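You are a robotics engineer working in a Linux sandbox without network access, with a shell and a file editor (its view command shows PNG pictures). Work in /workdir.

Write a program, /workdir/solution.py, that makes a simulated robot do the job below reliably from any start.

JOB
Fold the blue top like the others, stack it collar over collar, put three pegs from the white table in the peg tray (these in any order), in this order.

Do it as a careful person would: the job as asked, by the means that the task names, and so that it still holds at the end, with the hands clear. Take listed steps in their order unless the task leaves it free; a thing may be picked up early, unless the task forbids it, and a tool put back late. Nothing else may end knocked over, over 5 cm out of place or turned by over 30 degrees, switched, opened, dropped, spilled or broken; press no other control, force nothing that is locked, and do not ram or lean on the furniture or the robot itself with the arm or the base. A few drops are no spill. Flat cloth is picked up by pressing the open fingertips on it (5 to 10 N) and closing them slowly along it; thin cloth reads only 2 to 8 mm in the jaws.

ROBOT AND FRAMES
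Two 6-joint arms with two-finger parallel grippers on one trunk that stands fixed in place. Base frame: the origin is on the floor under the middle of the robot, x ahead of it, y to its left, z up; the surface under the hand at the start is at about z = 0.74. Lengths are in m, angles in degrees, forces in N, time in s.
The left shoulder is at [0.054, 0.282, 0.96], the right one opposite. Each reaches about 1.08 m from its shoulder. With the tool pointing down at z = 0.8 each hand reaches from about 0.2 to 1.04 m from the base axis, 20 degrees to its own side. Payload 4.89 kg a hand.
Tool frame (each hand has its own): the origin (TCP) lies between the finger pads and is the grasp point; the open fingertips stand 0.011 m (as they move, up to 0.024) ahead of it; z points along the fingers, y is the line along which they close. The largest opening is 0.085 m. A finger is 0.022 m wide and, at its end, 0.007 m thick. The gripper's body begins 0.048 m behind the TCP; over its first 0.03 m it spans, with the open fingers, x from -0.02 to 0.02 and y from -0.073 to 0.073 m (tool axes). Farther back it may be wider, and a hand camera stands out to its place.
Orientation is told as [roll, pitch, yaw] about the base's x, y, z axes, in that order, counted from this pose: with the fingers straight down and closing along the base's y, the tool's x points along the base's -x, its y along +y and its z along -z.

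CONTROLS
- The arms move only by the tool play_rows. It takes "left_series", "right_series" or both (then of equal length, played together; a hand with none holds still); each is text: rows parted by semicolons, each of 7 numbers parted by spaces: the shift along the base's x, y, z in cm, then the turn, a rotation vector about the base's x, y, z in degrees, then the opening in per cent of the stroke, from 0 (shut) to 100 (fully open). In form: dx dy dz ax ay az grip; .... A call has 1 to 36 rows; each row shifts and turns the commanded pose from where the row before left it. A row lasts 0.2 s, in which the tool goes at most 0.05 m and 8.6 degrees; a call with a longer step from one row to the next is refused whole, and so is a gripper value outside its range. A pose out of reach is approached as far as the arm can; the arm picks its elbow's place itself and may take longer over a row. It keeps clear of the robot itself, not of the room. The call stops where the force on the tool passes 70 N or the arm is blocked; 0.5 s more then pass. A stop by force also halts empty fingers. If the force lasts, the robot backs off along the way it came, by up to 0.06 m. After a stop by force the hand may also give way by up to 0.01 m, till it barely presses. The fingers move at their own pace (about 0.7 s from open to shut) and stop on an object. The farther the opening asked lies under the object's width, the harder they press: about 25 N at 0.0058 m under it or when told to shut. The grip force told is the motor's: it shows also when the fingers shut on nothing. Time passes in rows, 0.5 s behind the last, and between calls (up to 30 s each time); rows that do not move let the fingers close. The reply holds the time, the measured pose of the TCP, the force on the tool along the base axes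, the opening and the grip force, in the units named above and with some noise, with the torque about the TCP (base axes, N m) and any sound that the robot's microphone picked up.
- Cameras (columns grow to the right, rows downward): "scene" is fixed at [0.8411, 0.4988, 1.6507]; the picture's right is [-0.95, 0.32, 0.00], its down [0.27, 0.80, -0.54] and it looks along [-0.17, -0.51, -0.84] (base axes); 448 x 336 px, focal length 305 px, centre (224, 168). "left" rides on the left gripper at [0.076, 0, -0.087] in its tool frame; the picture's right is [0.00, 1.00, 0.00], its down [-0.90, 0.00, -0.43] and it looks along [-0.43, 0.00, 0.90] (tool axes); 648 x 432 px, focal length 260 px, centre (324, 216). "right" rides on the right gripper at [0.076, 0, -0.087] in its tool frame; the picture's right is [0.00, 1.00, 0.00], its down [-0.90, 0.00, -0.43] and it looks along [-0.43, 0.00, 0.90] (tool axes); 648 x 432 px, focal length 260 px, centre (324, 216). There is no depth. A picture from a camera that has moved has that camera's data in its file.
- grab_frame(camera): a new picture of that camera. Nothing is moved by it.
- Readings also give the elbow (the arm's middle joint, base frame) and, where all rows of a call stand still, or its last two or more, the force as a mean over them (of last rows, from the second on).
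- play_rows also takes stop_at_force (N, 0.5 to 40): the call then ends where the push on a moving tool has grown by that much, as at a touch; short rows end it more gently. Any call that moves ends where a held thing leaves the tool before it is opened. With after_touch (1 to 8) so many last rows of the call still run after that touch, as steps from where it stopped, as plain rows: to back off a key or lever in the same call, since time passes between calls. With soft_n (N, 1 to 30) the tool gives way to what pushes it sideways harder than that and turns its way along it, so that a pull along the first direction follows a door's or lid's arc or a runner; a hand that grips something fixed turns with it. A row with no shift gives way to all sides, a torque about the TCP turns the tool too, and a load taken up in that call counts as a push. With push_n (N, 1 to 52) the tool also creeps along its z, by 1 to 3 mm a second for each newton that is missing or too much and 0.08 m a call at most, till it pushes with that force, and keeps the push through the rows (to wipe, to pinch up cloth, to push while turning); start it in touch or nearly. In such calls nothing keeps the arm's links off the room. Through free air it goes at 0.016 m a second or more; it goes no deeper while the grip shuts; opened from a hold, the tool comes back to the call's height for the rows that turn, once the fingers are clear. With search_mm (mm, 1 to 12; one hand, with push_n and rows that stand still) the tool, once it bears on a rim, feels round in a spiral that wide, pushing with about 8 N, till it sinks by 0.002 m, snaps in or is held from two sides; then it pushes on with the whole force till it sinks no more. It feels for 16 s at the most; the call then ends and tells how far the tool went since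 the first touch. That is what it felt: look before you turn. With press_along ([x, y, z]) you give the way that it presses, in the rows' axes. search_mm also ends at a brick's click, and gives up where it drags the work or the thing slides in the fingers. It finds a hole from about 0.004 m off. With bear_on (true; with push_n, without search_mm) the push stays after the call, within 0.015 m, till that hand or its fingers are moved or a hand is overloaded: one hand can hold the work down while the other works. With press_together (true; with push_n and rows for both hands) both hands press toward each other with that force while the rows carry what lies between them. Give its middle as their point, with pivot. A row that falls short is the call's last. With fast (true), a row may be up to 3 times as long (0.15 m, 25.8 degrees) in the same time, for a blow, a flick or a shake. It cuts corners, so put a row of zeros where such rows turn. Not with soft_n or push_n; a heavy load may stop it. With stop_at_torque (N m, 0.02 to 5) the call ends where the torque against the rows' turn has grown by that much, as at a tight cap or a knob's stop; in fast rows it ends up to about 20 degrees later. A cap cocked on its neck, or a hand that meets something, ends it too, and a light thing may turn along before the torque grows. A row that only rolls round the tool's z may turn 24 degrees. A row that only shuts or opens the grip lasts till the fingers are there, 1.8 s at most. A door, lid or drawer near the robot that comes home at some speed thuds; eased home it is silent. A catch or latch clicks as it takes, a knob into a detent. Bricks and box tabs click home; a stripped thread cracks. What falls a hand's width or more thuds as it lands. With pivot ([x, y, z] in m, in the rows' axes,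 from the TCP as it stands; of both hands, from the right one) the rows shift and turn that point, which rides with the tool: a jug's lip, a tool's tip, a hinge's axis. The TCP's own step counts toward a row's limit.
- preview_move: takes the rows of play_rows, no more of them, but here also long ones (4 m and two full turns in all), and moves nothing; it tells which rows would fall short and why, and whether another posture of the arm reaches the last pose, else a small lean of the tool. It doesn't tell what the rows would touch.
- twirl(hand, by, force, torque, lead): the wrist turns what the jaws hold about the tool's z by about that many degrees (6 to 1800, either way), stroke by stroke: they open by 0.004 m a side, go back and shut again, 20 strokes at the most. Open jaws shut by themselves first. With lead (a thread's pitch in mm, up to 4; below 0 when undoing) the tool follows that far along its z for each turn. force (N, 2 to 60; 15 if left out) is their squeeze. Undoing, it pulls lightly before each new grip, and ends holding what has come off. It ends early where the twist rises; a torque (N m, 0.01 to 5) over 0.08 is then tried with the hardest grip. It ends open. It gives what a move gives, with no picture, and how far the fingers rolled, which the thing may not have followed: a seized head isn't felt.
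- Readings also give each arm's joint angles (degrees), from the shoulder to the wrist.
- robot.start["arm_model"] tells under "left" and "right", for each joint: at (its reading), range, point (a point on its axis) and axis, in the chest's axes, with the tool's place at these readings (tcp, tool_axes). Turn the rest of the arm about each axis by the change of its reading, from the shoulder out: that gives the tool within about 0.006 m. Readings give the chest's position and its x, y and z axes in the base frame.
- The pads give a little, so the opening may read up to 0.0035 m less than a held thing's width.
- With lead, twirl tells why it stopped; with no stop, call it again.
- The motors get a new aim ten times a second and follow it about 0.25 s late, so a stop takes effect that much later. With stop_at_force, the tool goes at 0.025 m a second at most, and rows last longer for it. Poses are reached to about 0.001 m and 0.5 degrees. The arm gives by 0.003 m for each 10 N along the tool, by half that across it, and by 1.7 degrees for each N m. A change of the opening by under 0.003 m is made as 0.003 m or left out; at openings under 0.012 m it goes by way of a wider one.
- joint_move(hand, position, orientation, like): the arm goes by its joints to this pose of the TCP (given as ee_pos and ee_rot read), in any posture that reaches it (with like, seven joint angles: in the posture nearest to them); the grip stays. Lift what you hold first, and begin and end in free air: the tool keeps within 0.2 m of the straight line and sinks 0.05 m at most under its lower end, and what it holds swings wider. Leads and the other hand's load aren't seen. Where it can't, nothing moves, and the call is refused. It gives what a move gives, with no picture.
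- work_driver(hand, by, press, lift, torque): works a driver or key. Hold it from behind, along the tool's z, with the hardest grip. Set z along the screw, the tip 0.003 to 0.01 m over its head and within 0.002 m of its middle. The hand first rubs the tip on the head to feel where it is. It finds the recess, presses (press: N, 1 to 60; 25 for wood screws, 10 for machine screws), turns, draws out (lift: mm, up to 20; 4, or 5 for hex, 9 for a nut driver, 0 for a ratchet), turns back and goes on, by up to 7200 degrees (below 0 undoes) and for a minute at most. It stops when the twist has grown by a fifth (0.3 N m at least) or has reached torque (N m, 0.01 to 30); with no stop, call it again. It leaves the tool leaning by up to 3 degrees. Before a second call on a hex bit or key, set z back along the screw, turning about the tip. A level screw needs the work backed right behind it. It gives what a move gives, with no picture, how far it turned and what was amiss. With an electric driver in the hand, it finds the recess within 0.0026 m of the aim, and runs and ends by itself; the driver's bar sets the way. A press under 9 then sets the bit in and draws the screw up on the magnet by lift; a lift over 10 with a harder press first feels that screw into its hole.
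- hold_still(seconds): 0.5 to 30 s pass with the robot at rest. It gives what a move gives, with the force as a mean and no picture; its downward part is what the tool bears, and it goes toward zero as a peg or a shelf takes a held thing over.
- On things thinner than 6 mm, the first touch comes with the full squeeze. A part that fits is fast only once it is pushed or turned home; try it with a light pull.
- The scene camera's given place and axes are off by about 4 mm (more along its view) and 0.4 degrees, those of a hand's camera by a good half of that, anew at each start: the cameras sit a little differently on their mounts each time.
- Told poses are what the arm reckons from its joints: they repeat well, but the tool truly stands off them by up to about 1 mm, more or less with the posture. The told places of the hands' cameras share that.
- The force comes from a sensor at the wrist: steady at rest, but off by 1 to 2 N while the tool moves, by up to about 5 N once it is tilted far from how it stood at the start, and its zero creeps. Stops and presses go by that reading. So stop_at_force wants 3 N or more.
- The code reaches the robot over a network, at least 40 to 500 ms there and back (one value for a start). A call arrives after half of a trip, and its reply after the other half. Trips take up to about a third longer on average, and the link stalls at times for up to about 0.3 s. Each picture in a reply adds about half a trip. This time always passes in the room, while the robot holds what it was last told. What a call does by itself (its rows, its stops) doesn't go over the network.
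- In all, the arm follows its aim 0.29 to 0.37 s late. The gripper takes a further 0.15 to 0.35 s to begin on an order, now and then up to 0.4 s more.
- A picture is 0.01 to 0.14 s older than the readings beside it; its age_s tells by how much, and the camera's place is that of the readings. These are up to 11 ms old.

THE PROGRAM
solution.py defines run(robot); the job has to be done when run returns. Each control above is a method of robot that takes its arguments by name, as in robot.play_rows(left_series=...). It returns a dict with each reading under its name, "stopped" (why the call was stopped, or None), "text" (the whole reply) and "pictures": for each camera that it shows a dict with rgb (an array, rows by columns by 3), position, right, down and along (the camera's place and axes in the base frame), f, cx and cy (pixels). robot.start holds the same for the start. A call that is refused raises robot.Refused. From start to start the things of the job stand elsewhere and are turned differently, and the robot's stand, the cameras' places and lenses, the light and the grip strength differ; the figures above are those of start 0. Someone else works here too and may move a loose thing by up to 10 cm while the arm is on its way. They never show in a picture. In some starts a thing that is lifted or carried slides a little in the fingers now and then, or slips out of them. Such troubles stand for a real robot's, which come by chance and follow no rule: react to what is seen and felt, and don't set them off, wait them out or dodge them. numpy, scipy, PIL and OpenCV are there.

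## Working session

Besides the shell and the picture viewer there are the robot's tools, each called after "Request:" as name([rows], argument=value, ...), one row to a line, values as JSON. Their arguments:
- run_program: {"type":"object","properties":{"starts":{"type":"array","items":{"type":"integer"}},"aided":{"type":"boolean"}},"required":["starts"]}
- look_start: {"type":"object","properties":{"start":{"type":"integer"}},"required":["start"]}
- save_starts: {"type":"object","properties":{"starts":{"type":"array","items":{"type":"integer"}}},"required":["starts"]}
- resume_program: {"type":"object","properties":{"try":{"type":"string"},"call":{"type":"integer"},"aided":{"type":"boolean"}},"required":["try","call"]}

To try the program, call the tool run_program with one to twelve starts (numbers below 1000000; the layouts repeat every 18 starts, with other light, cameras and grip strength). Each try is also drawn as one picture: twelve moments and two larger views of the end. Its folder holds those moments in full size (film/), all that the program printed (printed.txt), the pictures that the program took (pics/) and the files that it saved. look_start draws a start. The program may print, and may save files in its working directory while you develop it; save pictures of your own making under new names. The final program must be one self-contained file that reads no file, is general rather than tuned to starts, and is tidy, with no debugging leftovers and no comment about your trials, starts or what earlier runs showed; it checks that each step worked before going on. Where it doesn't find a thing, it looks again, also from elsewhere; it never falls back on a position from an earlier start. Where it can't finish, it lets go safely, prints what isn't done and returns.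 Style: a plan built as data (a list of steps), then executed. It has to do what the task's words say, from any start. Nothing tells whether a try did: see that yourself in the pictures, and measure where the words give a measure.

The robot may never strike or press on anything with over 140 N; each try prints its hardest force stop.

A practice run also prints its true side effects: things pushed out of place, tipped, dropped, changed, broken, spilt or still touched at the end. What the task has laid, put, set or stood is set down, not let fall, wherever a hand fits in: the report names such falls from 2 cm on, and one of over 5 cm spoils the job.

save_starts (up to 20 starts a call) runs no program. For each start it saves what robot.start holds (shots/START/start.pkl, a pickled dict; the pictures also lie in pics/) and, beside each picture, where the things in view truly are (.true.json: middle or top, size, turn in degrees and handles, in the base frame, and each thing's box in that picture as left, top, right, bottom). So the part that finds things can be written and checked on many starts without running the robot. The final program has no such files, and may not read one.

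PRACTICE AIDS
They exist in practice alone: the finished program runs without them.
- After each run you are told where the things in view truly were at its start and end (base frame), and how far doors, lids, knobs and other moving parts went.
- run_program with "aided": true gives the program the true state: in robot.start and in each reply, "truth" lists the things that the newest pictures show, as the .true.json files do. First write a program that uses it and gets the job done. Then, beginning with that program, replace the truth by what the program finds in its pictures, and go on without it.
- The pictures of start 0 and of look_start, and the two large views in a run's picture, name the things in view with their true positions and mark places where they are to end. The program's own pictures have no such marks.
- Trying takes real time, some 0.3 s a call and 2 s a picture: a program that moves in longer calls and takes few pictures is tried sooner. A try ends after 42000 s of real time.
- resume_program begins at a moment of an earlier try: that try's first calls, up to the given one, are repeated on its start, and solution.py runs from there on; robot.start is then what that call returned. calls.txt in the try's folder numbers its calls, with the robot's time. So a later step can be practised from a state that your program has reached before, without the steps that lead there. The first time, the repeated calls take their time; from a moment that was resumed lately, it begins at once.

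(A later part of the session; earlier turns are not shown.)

View /tmp/b.png

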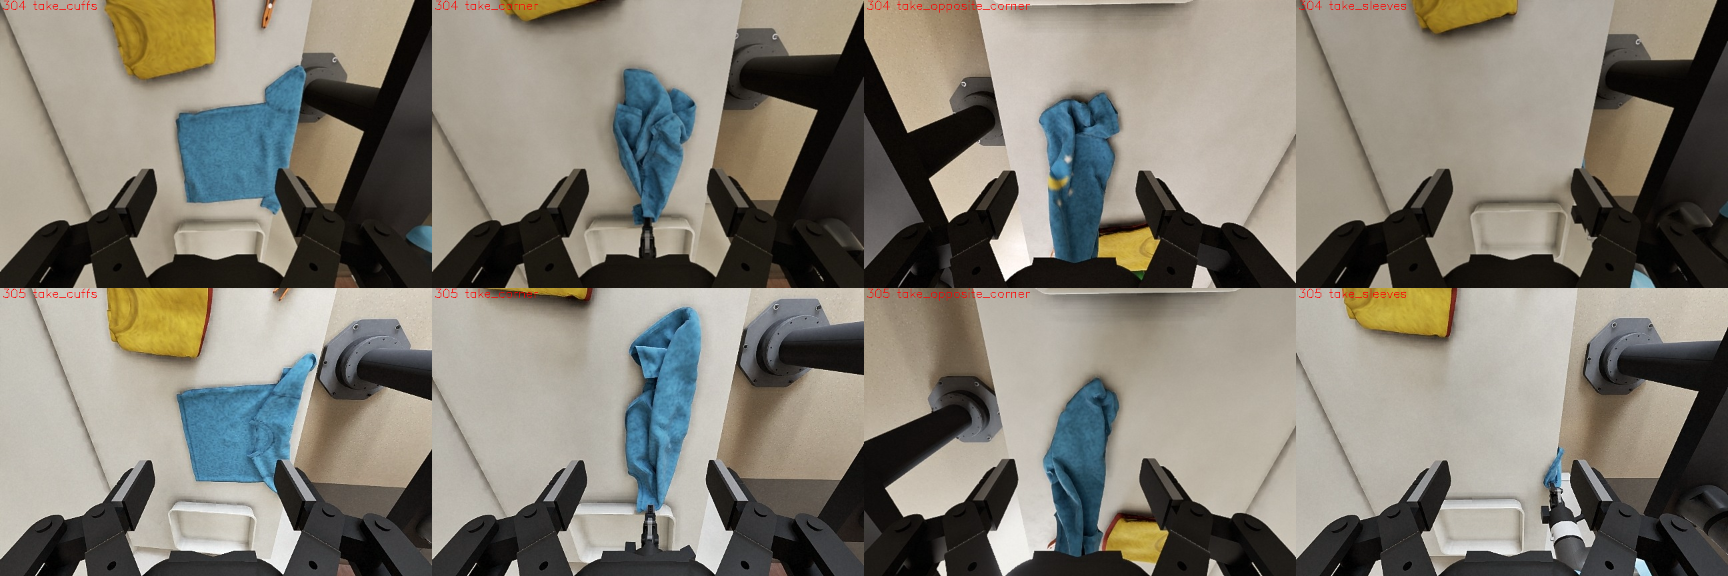

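View /tmp/a.png

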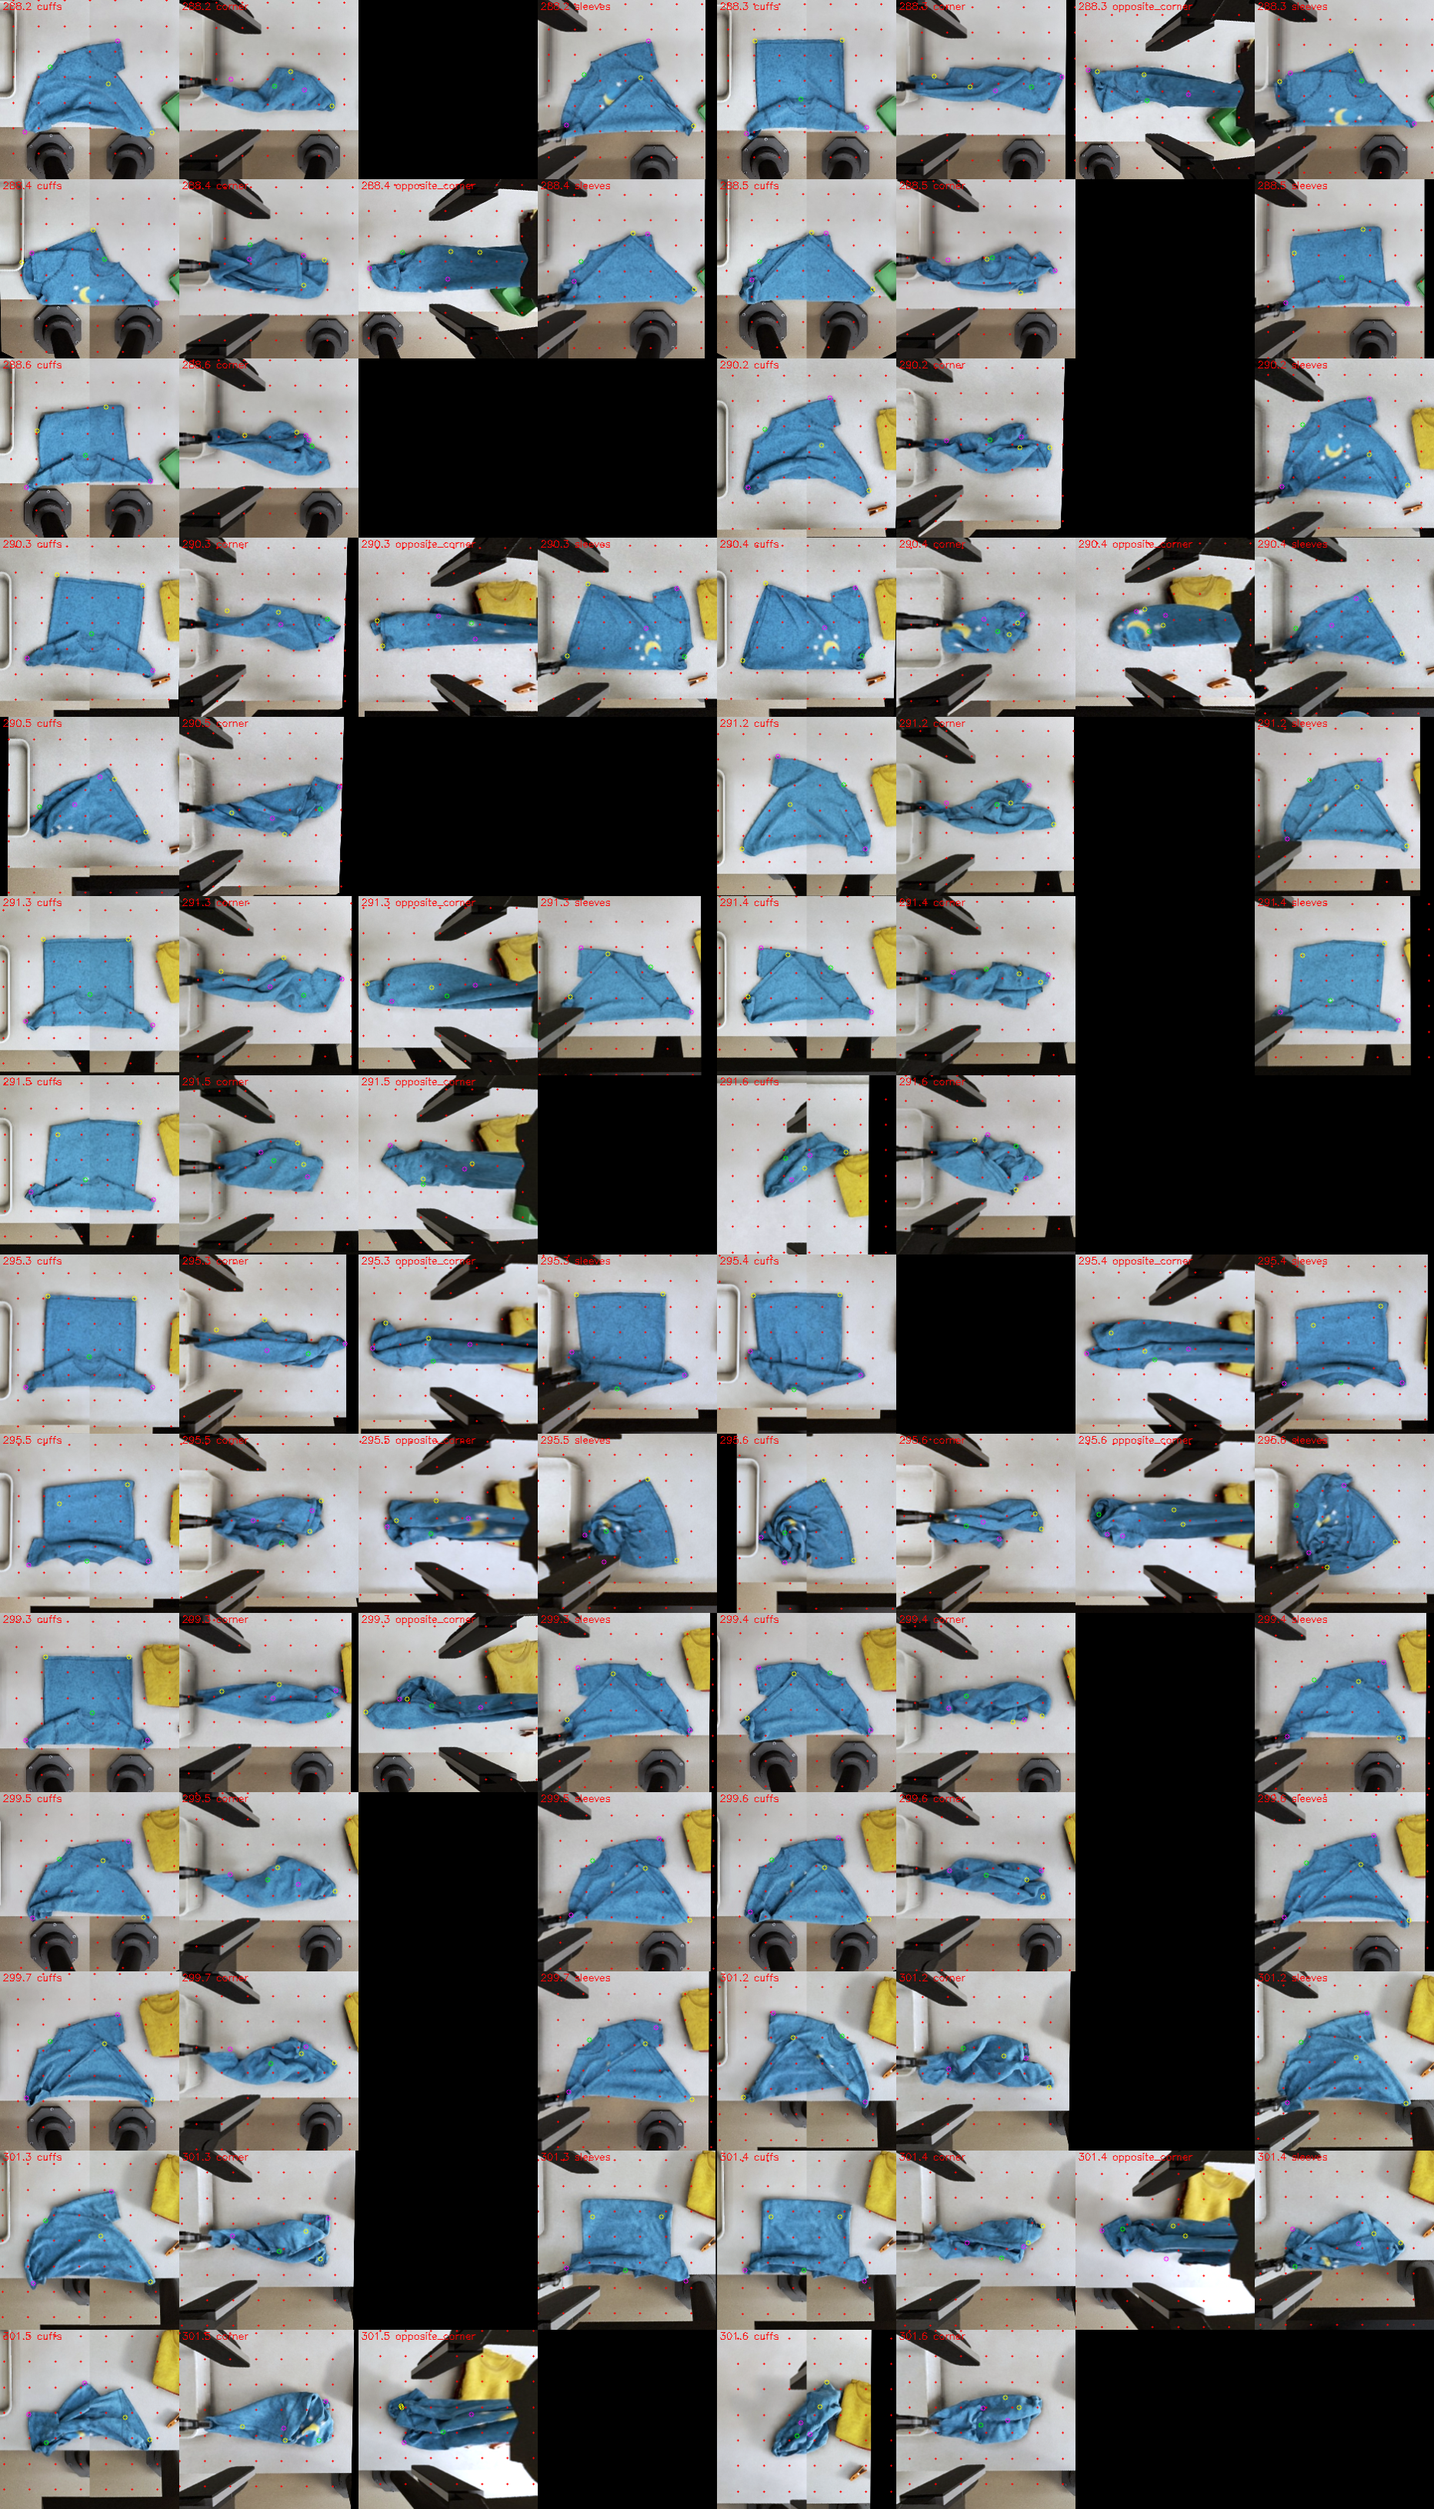

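```bash
cd /workdir; ls; wc -l src/*.py; cat build.sh; cat src/d_job.py
```

```text
build.sh
dev
pics
runs
shots
solution.py
src
start0
  249 src/a_arms.py
  335 src/b_vision.py
   84 src/c_layout.py
  910 src/d_job.py
 1578 total
cd /workdir; cat src/a_arms.py src/b_vision.py src/c_layout.py src/d_job.py "$@" > solution.py


# ---------------------------------------------------------------- handling

class Failed(Exception):
    """A step could not be carried through."""


@dataclass
class Spot:
    """A place to pinch on the edge of the cloth."""
    edge: object
    inward: object
    yaw: float              # of the two yaws that fit, the one nearer to this is taken
    lean: object = (0, 0)


class Peg(Frame):
    """A peg and the height of what it lies on."""

    def __init__(self, frame, ground):
        super().__init__(frame.origin, frame.turn)
        self.ground = ground


class Box(Frame):
    """The basket or the tray; once it has been slid away, home is where it belongs."""

    def __init__(self, frame, size, rim, hand, find):
        super().__init__(frame.origin, frame.turn)
        self.size, self.rim, self.hand, self.find, self.home = size, rim, hand, find, None

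    def move_to(self, frame):
        super().__init__(frame.origin, frame.turn)

    def see(self, pictures):
        """Takes its place from the pictures. Returns whether it shows in them."""
        frame = self.find(pictures)
        if frame:
            self.move_to(frame)
        return frame is not None


def abreast(frame, a, z, apart, yaws=None, lean=None):
    """Waypoints for both hands, side by side across the frame's first axis."""
    return {h: To(pulled_in(h, frame.at(a, SIDE[h] * apart / 2), z, -frame.u), z, yaws and yaws[h], lean) for h in HANDS}


def together(*stages):
    return {h: [stage[h] for stage in stages] for h in stages[0]}


def release(hand, xy, z, way, gap=0.018):
    """Waypoints that open the jaws a little and comb the held edge flat along way."""
    end = pulled_in(hand, xy + way * 0.04, z + 0.004, -direction(heading(hand, xy)))
    return [To(xy + way * 0.002, z, jaws=gap, rows=2), To(xy + way * 0.005, rows=2), To(end, z + 0.004, rows=3), To(z=z + 0.07)]


def release_on_pile(hand, xy, z, way):
    """The same on the pile; a leaning hand keeps higher, or its lower finger would drag the top along."""
    lean = lean_to_reach(hand, [*xy + way * 0.04, z])
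    return release(hand, xy, z + 0.03 * math.sin(math.radians(abs(lean @ way))), way, 0.035)


class Worker:
    """Looking, pinching and carrying at the table."""

    def __init__(self, robot):
        self.arms = Arms(robot)
        self.edge, self.end = 0.2, 0.65     # near edge and left end of the table: the tightest until they are seen

    def go(self, ways, **options):
        stopped = self.arms.move(ways, **options)
        if stopped:
            raise Failed(stopped)

    def holds(self, hand):
        asked = self.arms.aim[hand][6]
        return asked < 0.012 and self.arms.width(hand) > 1.2 * asked + 0.0008

    def carry(self, ways, hands=None):
        """Moves and makes sure that the hands still hold what they held."""
        self.go(ways)
        for hand in hands or ways:
            if not self.holds(hand):
                raise Failed('the %s hand lost its hold' % hand)

    def rise(self, hand):
        return To(z=max(self.arms.z(hand), 0.9))

    def aside(self, hand, y):
        """Waypoint for an idle hand while the other one works as far across as y."""
        side = SIDE[hand]
        y = min(side * max(side * y + 0.42, 0.3), self.end - 0.15)
        return To([np.clip(self.arms.xy(hand)[0], 0.48, 0.7), y], 1.08, -45 * side, (0, 0), STROKE)

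    def peer(self, hand, point, z, also=None):
        """Picture from above point (or as near to it as the upright hand gets), the other hand out of the way."""
        xy = upright_at(hand, [point[0], min(point[1], self.end - 0.15)], z)
        across = min([point[1], (point if also is None else also)[1]], key=lambda y: SIDE[hand] * y)
        self.go({hand: [self.rise(hand), To(xy, z, heading(hand, xy), (0, 0), STROKE)],
                 other(hand): [self.rise(other(hand)), self.aside(other(hand), across)]})
        return self.arms.picture(hand)

    def look_for(self, hand, point, z, see):
        """What see(pictures) makes out from above point; it looks again from other places if that is nothing."""
        for shift, up in (((0, 0), 0), ((0, 0.1), 0.1), ((-0.05, -0.1), 0.1), ((0.1, 0), 0.15)):
            found = see([self.peer(hand, point + shift, z + up)])
            if found:
                return found
        raise Failed('it is not to be seen near (%.2f, %.2f)' % tuple(point))

    def overlook(self, frame, a, apart=0.38, first=None):
        """Pictures from both hands, on either side of a point of the frame's axis."""
        over = abreast(frame, a, 1.13, apart, {h: frame.turn - 90 * SIDE[h] for h in HANDS}, (0, 0))
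        ways = {h: list((first or {}).get(h, [self.rise(h)])) for h in HANDS}
        for h in HANDS:
            over[h].jaws = STROKE
            ways[h] += [To()] * (max(map(len, ways.values())) - len(ways[h]))
        self.go({h: ways[h] + [over[h]] for h in HANDS})
        return [self.arms.picture(h) for h in HANDS]

    def cloth(self, pictures, z=TABLE + 0.005):
        top = Shape(pictures, blue, z, GRID[..., 0] > self.edge - 0.12)
        if top.area < 0.008:
            raise Failed('the blue top is not in view')
        return top

    def make_way(self, hand, *points):
        """Brings the hand over the first of the points, and the other hand clear of them all."""
        across = min((p[1] for p in points), key=lambda y: SIDE[hand] * y)
        self.go({other(hand): [self.rise(other(hand)), self.aside(other(hand), across)], hand: [self.rise(hand), To(points[0], 0.95)]})

    def pinch(self, spots, opening=0.036, level=TABLE):
        """Presses the open fingertips on the cloth's edge and shuts them along it. Returns the points now held."""
        held, nearest = {}, self.edge + 0.012 if level == TABLE else 0
        for attempt in range(3):
            press, shut = {}, {}
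            for hand, spot in spots.items():
                inward = unit(spot.inward)
                farthest = max(spot.edge + np.outer([opening / 2 - 0.016, opening - 0.008], inward), key=lambda p: distance(hand, p))
                line, lean = flat_grip(hand, farthest, level + 0.005, inward, np.asarray(spot.lean, float))
                middle = spot.edge + inward * (max(0.012, (opening / 2 - 0.008) * (line @ inward)) + 0.006 * attempt)
                middle[0] = max(middle[0], nearest + abs(line[0]) * opening / 2)
                held[hand] = middle + line * opening / 2 * (1 if line @ inward > 0.5 else 0.5)
                lead = unit(lean) * 0.008 if np.linalg.norm(lean) > 5.7 else 0
                low, z = touching(level - 0.0003 - 0.0007 * attempt, opening, lean), touching(level + 0.0001 - 0.0007 * attempt, 0, lean)
                press[hand] = [To(middle + lead, low + 0.07, jaw_yaw(line, spot.yaw), lean, opening), To(z=low + 0.012, rigid=True),
                               *(To(z=low + above, rigid=True) for above in (0.004, 0.001, 0))]
                shut[hand] = [To(held[hand] + lead, z + 0.0002, jaws=0, rows=5, rigid=True),
                              To(z=z + 0.0017, rows=3, rigid=True), To(z=z + 0.014, rows=2, rigid=True)]
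            if self.arms.move({h: press[h] + shut[h] for h in spots}):
                level += 0.001
                self.go({h: [To(z=self.arms.z(h) + 0.003, jaws=opening, rows=3), To(z=level + 0.07)] for h in spots})
            spots = {h: spot for h, spot in spots.items() if not self.holds(h)}
            if not spots:
                return held
        raise Failed('the cloth does not come up in the fingers')

    def stretch(self, apart):
        """Draws the hands apart until they are that far apart or the cloth between them is taut. Returns their distance."""
        left, right = self.arms.xy('left'), self.arms.xy('right')
        if np.linalg.norm(left - right) > apart - 0.012:
            return apart
        ends = {h: (left + right) / 2 + unit(left - right) * SIDE[h] * apart / 2 for h in HANDS}
        taut = self.arms.move({h: [To(ends[h])] for h in HANDS}, stop_at_force=4)
        return np.linalg.norm(self.arms.xy('left') - self.arms.xy('right')) - 0.008 if taut else apart

    def slide(self, box, goal):
        """Slides an open box by one of its walls to goal(), which is asked for once the box has been looked at."""
        hand, target = box.hand, None
        for _ in range(4):
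            self.look_for(hand, box.origin, box.rim + 1.3 * box.size[1], box.see)
            target = target or goal()
            turn = wrap(target.turn - box.turn, 180)
            if np.linalg.norm(box.origin - target.origin) < 0.02 and abs(turn) < 8:
                return
            wall = (0.004 - box.size[1] / 2) * np.sign(box.v[1])
            yaw = jaw_yaw(box.v, heading(hand, box.origin))
            self.go({hand: [To(box.at(0, wall), box.rim + 0.06, yaw, jaws=0.05), To(z=box.rim - 0.005)]})
            self.go({hand: [To(z=box.rim - 0.02)]}, stop_at_force=5)
            self.go({hand: [To(z=box.rim - 0.0199, jaws=0, rows=4)]})
            way = []
            if self.holds(hand):
                box.home = box.home or Frame(box.origin, box.turn)
                box.move_to(Frame(target.origin, box.turn + turn))
                way = [To(box.at(0, wall), box.rim - 0.019, yaw + turn, step=0.025)]
            self.go({hand: way + [To(z=box.rim - 0.0189, jaws=0.03, rows=3), To(z=box.rim + 0.1)]})
        raise Failed('the thing does not slide to its place')

    def let_go(self, over):
        """Sets down whatever the hands hold, opens them and lifts them clear."""
        arms = self.arms
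        holding = [h for h in HANDS if self.holds(h)]
        if holding:
            places = np.array([arms.xy(h) for h in holding])
            if max(arms.z(h) for h in holding) > 0.86:
                shift = over - places.mean(0)
                arms.move({h: [self.rise(h), To(arms.xy(h) + shift, 0.83, lean=(0, 0))] if h in holding
                           else [self.rise(h), self.aside(h, over[1])] for h in HANDS})
            arms.move({h: [To(z=TABLE + 0.008)] for h in holding}, stop_at_force=4)
        arms.move({h: [To(jaws=max(arms.aim[h][6], 0.04), rows=3), To(z=max(arms.z(h), 0.95), lean=(0, 0))] for h in HANDS})


# ---------------------------------------------------------------- the steps

HEM_LINE, SLEEVE_LINE = 0.089, 0.088    # the side folds, from the top's middle
WIDEST = 0.21                           # that the top may be once its sides are in
SURVEY_POSES = [((0.42, 0.42), (0.42, -0.25), 1.25, 0), ((0.58, 0.42), (0.58, -0.3), 1.15, 90),
                ((0.55, 0.35), (0.55, -0.15), 1.15, -60), ((0.6, 0.2), (0.6, -0.55), 1.15, 0)]


class Job(Worker):
    """Each step raises Failed where it cannot go on, and returns a complaint where its result is not good."""

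    def __init__(self, robot):
        super().__init__(robot)
        self.table = self.pile = self.tray = self.basket = None
        self.line = self.place = self.busy = self.tray_spot = None
        self.top = self.frame = self.bundle = None
        self.in_basket, self.stacked = True, False
        self.by_cuff = ()       # the hands that took their cuff straight off the table
        self.grabs = self.tangles = self.pegs_in = 0

    def recover(self):
        """Empties the hands after a failure and forgets how the top lay."""
        self.let_go(self.line.at(0.2, 0) if self.line else np.array([0.6, 0.0]))
        self.top, self.by_cuff = None, ()

    # -- the table

    def survey(self):
        pictures = []
        for left, right, z, yaw in SURVEY_POSES:
            self.go({'left': [To(left, z, -yaw, (0, 0), STROKE)], 'right': [To(right, z, yaw, (0, 0), STROKE)]})
            pictures += [self.arms.picture(h) for h in HANDS]
            if len(pictures) < 4:
                continue
            heap = Shape(pictures, blue, TABLE + 0.04)
            if heap.area < 0.01:
                continue
            self.edge, self.end = find_table(pictures, heap.points.mean(0) - np.outer([0, 0.6], Y))
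            self.table, self.arms.wall = Frame([self.edge, self.end] + TABLE_SIZE * [0.5, -0.5], 0), self.edge + WALL
            within = footprint(self.table, TABLE_SIZE + 0.04)
            self.pile, tray = find_pile(pictures, within, rough=True), find_tray(pictures, within, rough=True)
            if self.pile and tray:
                self.tray = Box(tray, TRAY_SIZE, TRAY_RIM, 'right', lambda seen: find_tray(seen, within))
                self.basket = Box(Frame(heap.points.mean(0), 0), BASKET_SIZE, BASKET_RIM, 'left', lambda seen: find_basket(seen, self.basket.origin))
                self.see_pile()
                if not self.tray.see(pictures):
                    self.look_for('right', tray.origin, 1.0, self.tray.see)
                return self.share_out_table()
        raise Failed('the top, the pile or the tray is not to be seen')

    def share_out_table(self):
        """Chooses where to spread and fold the top, and a place for the tray if it stands in the way."""
        pile, tray = footprint(self.pile, PILE_SIZE + 0.015), footprint(self.tray, TRAY_SIZE)
        folded = rectangle(PILE_SIZE).T
        for tray_stays in (True, False):
            taken = pile | tray if tray_stays else pile
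            self.place, self.line = folding_place(self.edge, self.pile, taken), spreading_place(self.edge, taken)
            lane = swept(self.pile.at(*folded), self.pile.at(*folded) + 0.2 * self.pile.v, self.place.at(folded[0] + 0.33, folded[1]))
            self.busy = (pile | lane | cells_of(self.place.at(*WHOLE.T)) | cells_of(self.line.at(WHOLE[:, 0] - 0.1, WHOLE[:, 1]))
                         | (GRID[..., 1] > self.line.origin[1] - 0.2))
            if not (lane & tray).any():
                break
        if not tray_stays:
            from_pile = clearance(pile)
            passable = np.all([sample(from_pile, self.tray.origin + (GRID - self.tray.origin) * t) > 0.075 for t in np.arange(0.3, 1, 0.1)], axis=0)
            self.tray_spot = nearest_cell((clearance(self.busy) > 0.08) & footprint(self.table, TABLE_SIZE - 0.12) & passable
                                          & (distance('right', GRID) < 0.92), self.tray.origin)

    def loose_pegs(self, pictures):
        """The pegs that are not in the tray, each with the height of what it lies on."""
        from_pile, top = self.pile.outside(GRID, PILE_SIZE), PILE_TOP + 0.02 * self.stacked
        on_table = footprint(self.table, TABLE_SIZE - 0.02) & ~footprint(self.tray, TRAY_SIZE + 0.01) & (from_pile > 0.015)
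        return ([Peg(peg, TABLE) for peg in find_pegs(pictures, TABLE, on_table)]
                + [Peg(peg, top) for peg in find_pegs(pictures, top, from_pile < -0.022, least=0.7)])

    def scan_for_pegs(self, wanted):
        """Looks over the table, from further places while fewer loose pegs than wanted show."""
< truncated lines 297-665 >
...and, a):
        while a > 0.36 and not reaches(hand, self.frame.at(a, SIDE[hand] * 0.06), TABLE + 0.022):
            a -= 0.005
        return Spot(self.frame.at(a, SIDE[hand] * self.side_at(hand, a)), -SIDE[hand] * self.frame.v, self.frame.turn)

    def fold_hems(self):
        spots = {h: self.side_spot(h, self.frame.local(point)[0]) for h, point in self.wide_places(HEM[0] - 0.04, 0.04).items()}
        if spots:
            self.fold_sides(spots, HEM_LINE)
        return 'a corner of the hem still sticks out' if self.wide_places(HEM[0] - 0.02, 0.03) else None

    def fold_sleeves(self):
        frame = self.frame
        cuffs = self.wide_places(0.16 - self.overhang() / 2, 0.16)     # shoulders that hang over the edge follow less readily
        spots = {h: Spot(cuff, unit(self.top.inward(cuff) - SIDE[h] * frame.v), frame.turn) for h, cuff in cuffs.items()}
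        if spots:
            self.fold_sides(spots, SLEEVE_LINE)
        return 'a sleeve still sticks out' if self.wide_places(0.16, 0.16) else None

    def tuck_sides(self):
        """Rolls the sides farther in where they bulge between the sleeves and the hem."""
        places = np.arange(0.2, 0.31, 0.02)
        for _ in range(2):
            sides = np.array([[self.side_at(h, a) for a in places] for h in HANDS])
            if sides.sum(0).max() < WIDEST:
                return
            hand = HANDS[sides.mean(1).argmax()]
            self.fold_sides({hand: self.side_spot(hand, 0.26)}, SLEEVE_LINE)

    def draw_onto_table(self):
        """Where the shoulders hang over the table's edge, slides the top outward under the open fingertips."""
        frame, overhang = self.frame, self.overhang()
        if overhang < 0.025:
            return None
        hand = min(HANDS, key=lambda h: distance(h, frame.at(0.4, 0)))
        end = pulled_in(hand, frame.at(0.39 + overhang, 0), TABLE, -frame.u)
        start, hem = end - frame.u * (overhang + 0.012), self.outline()[0].max()
        lean = lean_to_reach(hand, [*end, TABLE], way=frame.u)
        z = touching(TABLE + 0.0007, 0.07, lean)
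        self.make_way(hand, start)
        self.go({hand: [To(z=z + 0.06, yaw=frame.turn, lean=lean, jaws=0.07), *(To(z=z + above, rigid=True) for above in (0.012, 0.004, 0)),
                        To(end, step=0.012, rigid=True), To(z=z + 0.06, rows=3, rigid=True)]})
        self.top = self.cloth(self.overlook(frame, 0.27))
        self.frame = Frame(frame.at(self.outline()[0].max() - hem, 0), frame.turn)
        return 'the shoulders hang over the edge' if self.overhang() > 0.04 else None

    def take_end(self, frame, rim, end, grips, opening):
        """Pinches the far (1) or near (-1) end of an outline, each hand at its place across. Returns the held points in the frame."""
        spots = {}
        for h, b in grips.items():
            a = end * np.max(end * rim[np.abs(rim[:, 1] - b) < 0.012, 0], initial=-0.15)
            spots[h] = Spot(frame.at(a, b), -end * frame.u, frame.turn - 90 * SIDE[h], -SIDE[h] * frame.v * 12)
        overhangs = min(spot.edge[0] for spot in spots.values()) < self.edge + 0.02
        held = self.pinch(spots, opening, TABLE + 0.0015 * overhangs)
        return {h: frame.local(point) + [0, 0.004 * SIDE[h]] for h, point in held.items()}

    def with_end(self, hand, frame, a, b, z, turn=0):
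        """Waypoint for a hand that holds an end of the top."""
        return To(pulled_in(hand, frame.at(a, b), z, -frame.u), z, self.arms.yaw(hand) + turn, -SIDE[hand] * frame.v * 12, step=0.04)

    def fold_in_half(self):
        """Rolls the shoulders over onto the hem, low down so that the sleeves stay in; a top that lies far out is drawn nearer first."""
        arms, frame, z = self.arms, self.frame, TABLE + 0.038
        a, b = self.outline()
        end = (np.abs(b) < 0.07) & (a > 0.42)
        if not end.any() or a.min() > 0.085:
            raise Failed('the top no longer lies stretched out')
        hem = np.median(a[end])
        middle = np.mean([SIDE[h] * self.side_at(h, hem - a) for h in HANDS for a in (0.04, 0.1, 0.16)])
        grips = {h: SIDE[h] * np.clip(self.side_at(h, 0.08) - 0.018, 0.052, 0.08) for h in HANDS}
        held = self.take_end(frame, np.c_[a, b], -1, grips, 0.048)
        back = 0
        while max(distance(h, frame.at(hem - back, SIDE[h] * 0.08)) for h in HANDS) > 0.98 and frame.at(-back, 0)[0] > 0.36:
            back += 0.005
        stretched = max(0.0, distance('right', frame.at(hem - back, -0.08)) - 0.98)
        ways, across = {}, middle - 0.003 - 0.12 * stretched    # the collar drifts left, the more so the more that hand leans
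        for h, (a, b) in held.items():
            start, end = a - back - 0.006 * (back > 0), hem - back - a + 0.006
            ways[h] = [self.with_end(h, frame, *place) for place in ((start, b, TABLE + 0.024), (start + 0.045, b, TABLE + 0.07),
                                                                     (end - 0.035, b + across, TABLE + 0.07), (end, b + across, z))]
        self.carry(ways)
        self.bundle = Frame(frame.at(hem - back - 0.115, middle), frame.turn)
        self.go({h: release(h, arms.xy(h), z, frame.u, 0.024) for h in HANDS})

    def inspect(self, place, ground, slack=0.0):
        """Looks at the folded top from above. Returns what is wrong with it, or None."""
        def see(pictures):
            top = self.cloth(pictures, ground + 0.017)
            return top.whole() and Bundle(pictures[0], top, ground + 0.022, place.u)

        self.bundle = self.look_for(min(HANDS, key=lambda h: distance(h, place.origin)), place.origin, ground + 0.3, see)
        self.top = self.bundle.shape
        return self.bundle.fault(slack)

    def check_fold(self):
        return self.inspect(self.bundle, TABLE, slack=0.01)

    # -- stacking

    def see_pile(self):
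        self.pile = self.look_for('right', self.pile.origin, 1.08, lambda seen: find_pile(seen, footprint(self.table, TABLE_SIZE)))

    def stack(self):
        if self.top is None and self.check_fold():
            raise Failed('the top has come unfolded')
        self.see_pile()
        if reaches('left', self.pile.at(0.06, 0.07), PILE_TOP + 0.026):
            self.carry_onto_pile()
        else:
            self.pull_onto_pile()

    def carry_onto_pile(self):
        """Lets the folded top hang from its collar end in both hands and lays it on the pile, the fold first."""
        arms, bundle, pile, z = self.arms, self.bundle, self.pile, PILE_TOP + 0.026
        self.go({h: [To(upright_at(h, bundle.at(0.08, 0.15 * SIDE[h]), 0.95), 0.95, bundle.turn - 90 * SIDE[h])] for h in HANDS})
        grips = {h: np.clip(bundle.collar[1], -0.008, 0.008) + 0.07 * SIDE[h] for h in HANDS}
        held = self.take_end(bundle, bundle.rim, 1, grips, np.clip(bundle.size[0] / 2 - bundle.collar[0] + 0.046, 0.06, 0.078))
        hang = np.mean([a for a, _ in held.values()]) + bundle.size[0] / 2
        lift = [(-0.015, TABLE + 0.06), (-0.5 * hang, TABLE + 0.85 * hang), (-0.8 * hang, PILE_TOP + hang + 0.03)]
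        self.carry({h: [self.with_end(h, bundle, a + shift, b, height) for shift, height in lift] for h, (a, b) in held.items()})
        foot = 0.018 - hang
        lay = [(foot, PILE_TOP + hang + 0.03), (foot, PILE_TOP + hang + 0.005)]
        lay += [(foot * (1 - along), z + (PILE_TOP + hang - z) * (1 - along ** 1.4)) for along in np.arange(0.125, 1.01, 0.125)]
        ways = {h: [self.with_end(h, pile, a + shift + 0.006, b + 0.002, height, pile.turn - bundle.turn) for shift, height in lay]
                for h, (a, b) in held.items()}
        shared = sum(reaches('left', pile.at(*held['left'] + [shift + 0.006, 0]), height) for shift, height in lay)
        self.carry({h: ways[h][:shared] for h in HANDS})
        self.stacked = True
        self.go({'left': release('left', arms.xy('left'), arms.z('left'), pile.u, 0.035),
                 'right': ways['right'][shared:][-1:] + release_on_pile('right', ways['right'][-1].xy, z, pile.u)})

    def pull_onto_pile(self):
        """Draws the folded top onto the pile by its side, with the right hand alone."""
        arms, bundle, pile, z = self.arms, self.bundle, self.pile, PILE_TOP + 0.022
        edge = bundle.at(0, np.min(bundle.rim[np.abs(bundle.rim[:, 0]) < 0.015, 1], initial=0.0))
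        self.make_way('right', edge, pile.at(0, -0.15))
        line, _ = flat_grip('right', edge + bundle.v * 0.042, TABLE + 0.005, bundle.v, np.zeros(2))
        held = self.pinch({'right': Spot(edge - bundle.u * 0.025 * (line @ bundle.u), bundle.v, bundle.turn)}, 0.05)['right']
        a, b = bundle.local(held) + [0, -0.012]
        yaw = arms.yaw('right') + pile.turn - bundle.turn
        self.carry({'right': [To(held - bundle.v * 0.02, 0.85), To(pile.at(a, 0.13), 0.85, yaw, (0, 0)), To(pile.at(a, 0.03), 0.89),
                              To(pile.at(a, b + 0.02), PILE_TOP + 0.055, step=0.03), To(pile.at(a, b), z, rows=2)]})
        self.stacked = True
        self.go({'right': release_on_pile('right', arms.xy('right'), z, -pile.v)})

    def stack_edges(self):
        """For each side of the pile: the way out, two points of the top's edge, and how far they stop short of the pile's."""
        pile, sides = self.pile, []
        rim = pile.local(self.top.rim)
        level, _ = colour_map([self.bundle.picture], yellow, PILE_TOP - 0.006)
        bare = cv2.erode(((level > 0.5) & (self.top.depth < 0) & footprint(pile, PILE_SIZE + 0.08)).astype('u1'), np.ones((2, 2)))
        bare = pile.local(GRID[bare > 0])
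        for out in (-X, X, -Y, Y):
            points, shorts = [], []
            for across in (-0.07, 0.07):
                near, below = (p[np.abs(p @ normal(out) - across) < 0.012] for p in (rim, bare))
                if len(near) == 0:
                    raise Failed('the top lies beside the pile')
                points.append(pile.at(*near[np.argmax(near @ out)]))
                shorts.append(np.max(below @ out, initial=abs(FOLDED_SIZE @ out) / 2) - np.max(near @ out))
            sides.append((pile.at(*out) - pile.origin, np.array(points), np.array(shorts)))
        return sides

    def tug(self, edge, way, length):
        """Draws an edge of the stacked top outward."""
        hand = min(HANDS, key=lambda h: distance(h, edge) + 0.05 * SIDE[h])
        self.make_way(hand, edge)
        self.pinch({hand: Spot(edge, -way, heading(hand, edge))}, 0.044, PILE_TOP + 0.002)
        end, z = pulled_in(hand, self.arms.xy(hand) + way * length, PILE_TOP + 0.022, -way), PILE_TOP + 0.022
        self.carry({hand: [To((end + self.arms.xy(hand)) / 2, PILE_TOP + 0.04), To(end, z, rows=2)]})
        self.go({hand: release_on_pile(hand, end, z, way)})

    def square_up(self):
        """Checks the stack, and tugs at the top where it stops short of the pile's edge."""
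        for tugs in range(3):
            fault = self.inspect(self.pile, PILE_TOP)
            sides = self.stack_edges()
            way, points, shorts = max(sides, key=lambda side: side[2].max() + side[2].mean())
            if tugs == 2 or shorts.max() > 0.065 or (shorts.max() < 0.025 and shorts.mean() < 0.02):
                break
            edge = points[shorts > 0.018].mean(0)
            if min(distance(h, edge) for h in HANDS) > 1.03:
                break
            self.tug(edge, way, shorts[shorts > 0.018].mean())
        shorts = np.array([side[2] for side in sides])
        if shorts.max() > 0.026 or shorts.min() < -0.023 or shorts.mean(1).max() > 0.022:
            return 'the top lies %.3f m off the edges of the pile' % np.abs(shorts).max()
        return fault


# ---------------------------------------------------------------- the plan

@dataclass(frozen=True)
class Step:
    name: str
    action: object
    tries: int = 1
    back_to: object = None      # the action to begin again with when the tries are used up
    tidying: bool = False       # done even when an earlier step has been given up


PLAN = [
    Step('find the things on the table', Job.survey, tries=3),
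    Step('put pegs that are in the way aside', Job.park_pegs, tries=6),
    Step('slide the basket out of the way', Job.make_room, tries=3),
    Step('take the top by its cuffs if they show', Job.take_cuffs, tries=2),
    Step('take the top by a corner', Job.take_corner, tries=3, back_to=Job.take_cuffs),
    Step('take the opposite corner', Job.take_opposite_corner, back_to=Job.take_cuffs),
    Step('take both sleeves', Job.take_sleeves, back_to=Job.take_cuffs),
    Step('lay the top face down', Job.lay_by_sleeves, back_to=Job.take_cuffs),
    Step('lay the top out flat', Job.lay_by_hem, back_to=Job.take_cuffs),
    Step('fold the sides in', Job.fold_hems, tries=3, back_to=Job.take_cuffs),
    Step('fold the sleeves in', Job.fold_sleeves, tries=3, back_to=Job.take_cuffs),
    Step('tuck in the bulges', Job.tuck_sides, tries=2, back_to=Job.take_cuffs),
    Step('draw the shoulders onto the table', Job.draw_onto_table, tries=2),
    Step('fold the top in half', Job.fold_in_half, tries=2, back_to=Job.take_cuffs),
    Step('check that it is folded like the others', Job.check_fold, back_to=Job.take_cuffs),
    Step('stack it on the pile', Job.stack, tries=2, back_to=Job.take_cuffs),
    Step('square it up with the pile', Job.square_up, back_to=Job.take_cuffs),
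    Step('put the basket back', Job.put_back, tries=3, tidying=True),
    Step('put the pegs in the tray', Job.fill_tray, tries=6, tidying=True),
    Step('take the hands away', Job.withdraw, tries=2, tidying=True),
]

# Until when (s) the top is begun anew: to better a poor result, and after a failure.
TIME_TO_IMPROVE, TIME_TO_RECOVER = 620, 760


def attempt(job, step):
    """Carries out a step, again if need be. Returns what is wrong at the end, if anything, and whether that bars going on."""
    for _ in range(step.tries):
        try:
            complaint, failed = step.action(job), False
        except Failed as failure:
            complaint, failed = str(failure), True
            job.recover()
        if not complaint:
            break
    return complaint, failed


def run(robot):
    job = Job(robot)
    actions = [step.action for step in PLAN]
    open_points, index, given_up = {}, 0, False
    while index < len(PLAN):
        step = PLAN[index]
        index += 1
        if given_up and not (step.tidying and job.line):
            open_points[step.name] = 'not begun'
            continue
        complaint, failed = attempt(job, step)
        open_points[step.name] = complaint
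        if complaint and step.back_to and job.arms.reading['t'] < (TIME_TO_RECOVER if failed else TIME_TO_IMPROVE):
            print('Beginning the top anew: %s.' % complaint)
            index = actions.index(step.back_to)
        else:
            given_up = given_up or failed
    for name, complaint in open_points.items():
        if complaint:
            print('Not done: %s (%s)' % (name, complaint))
```

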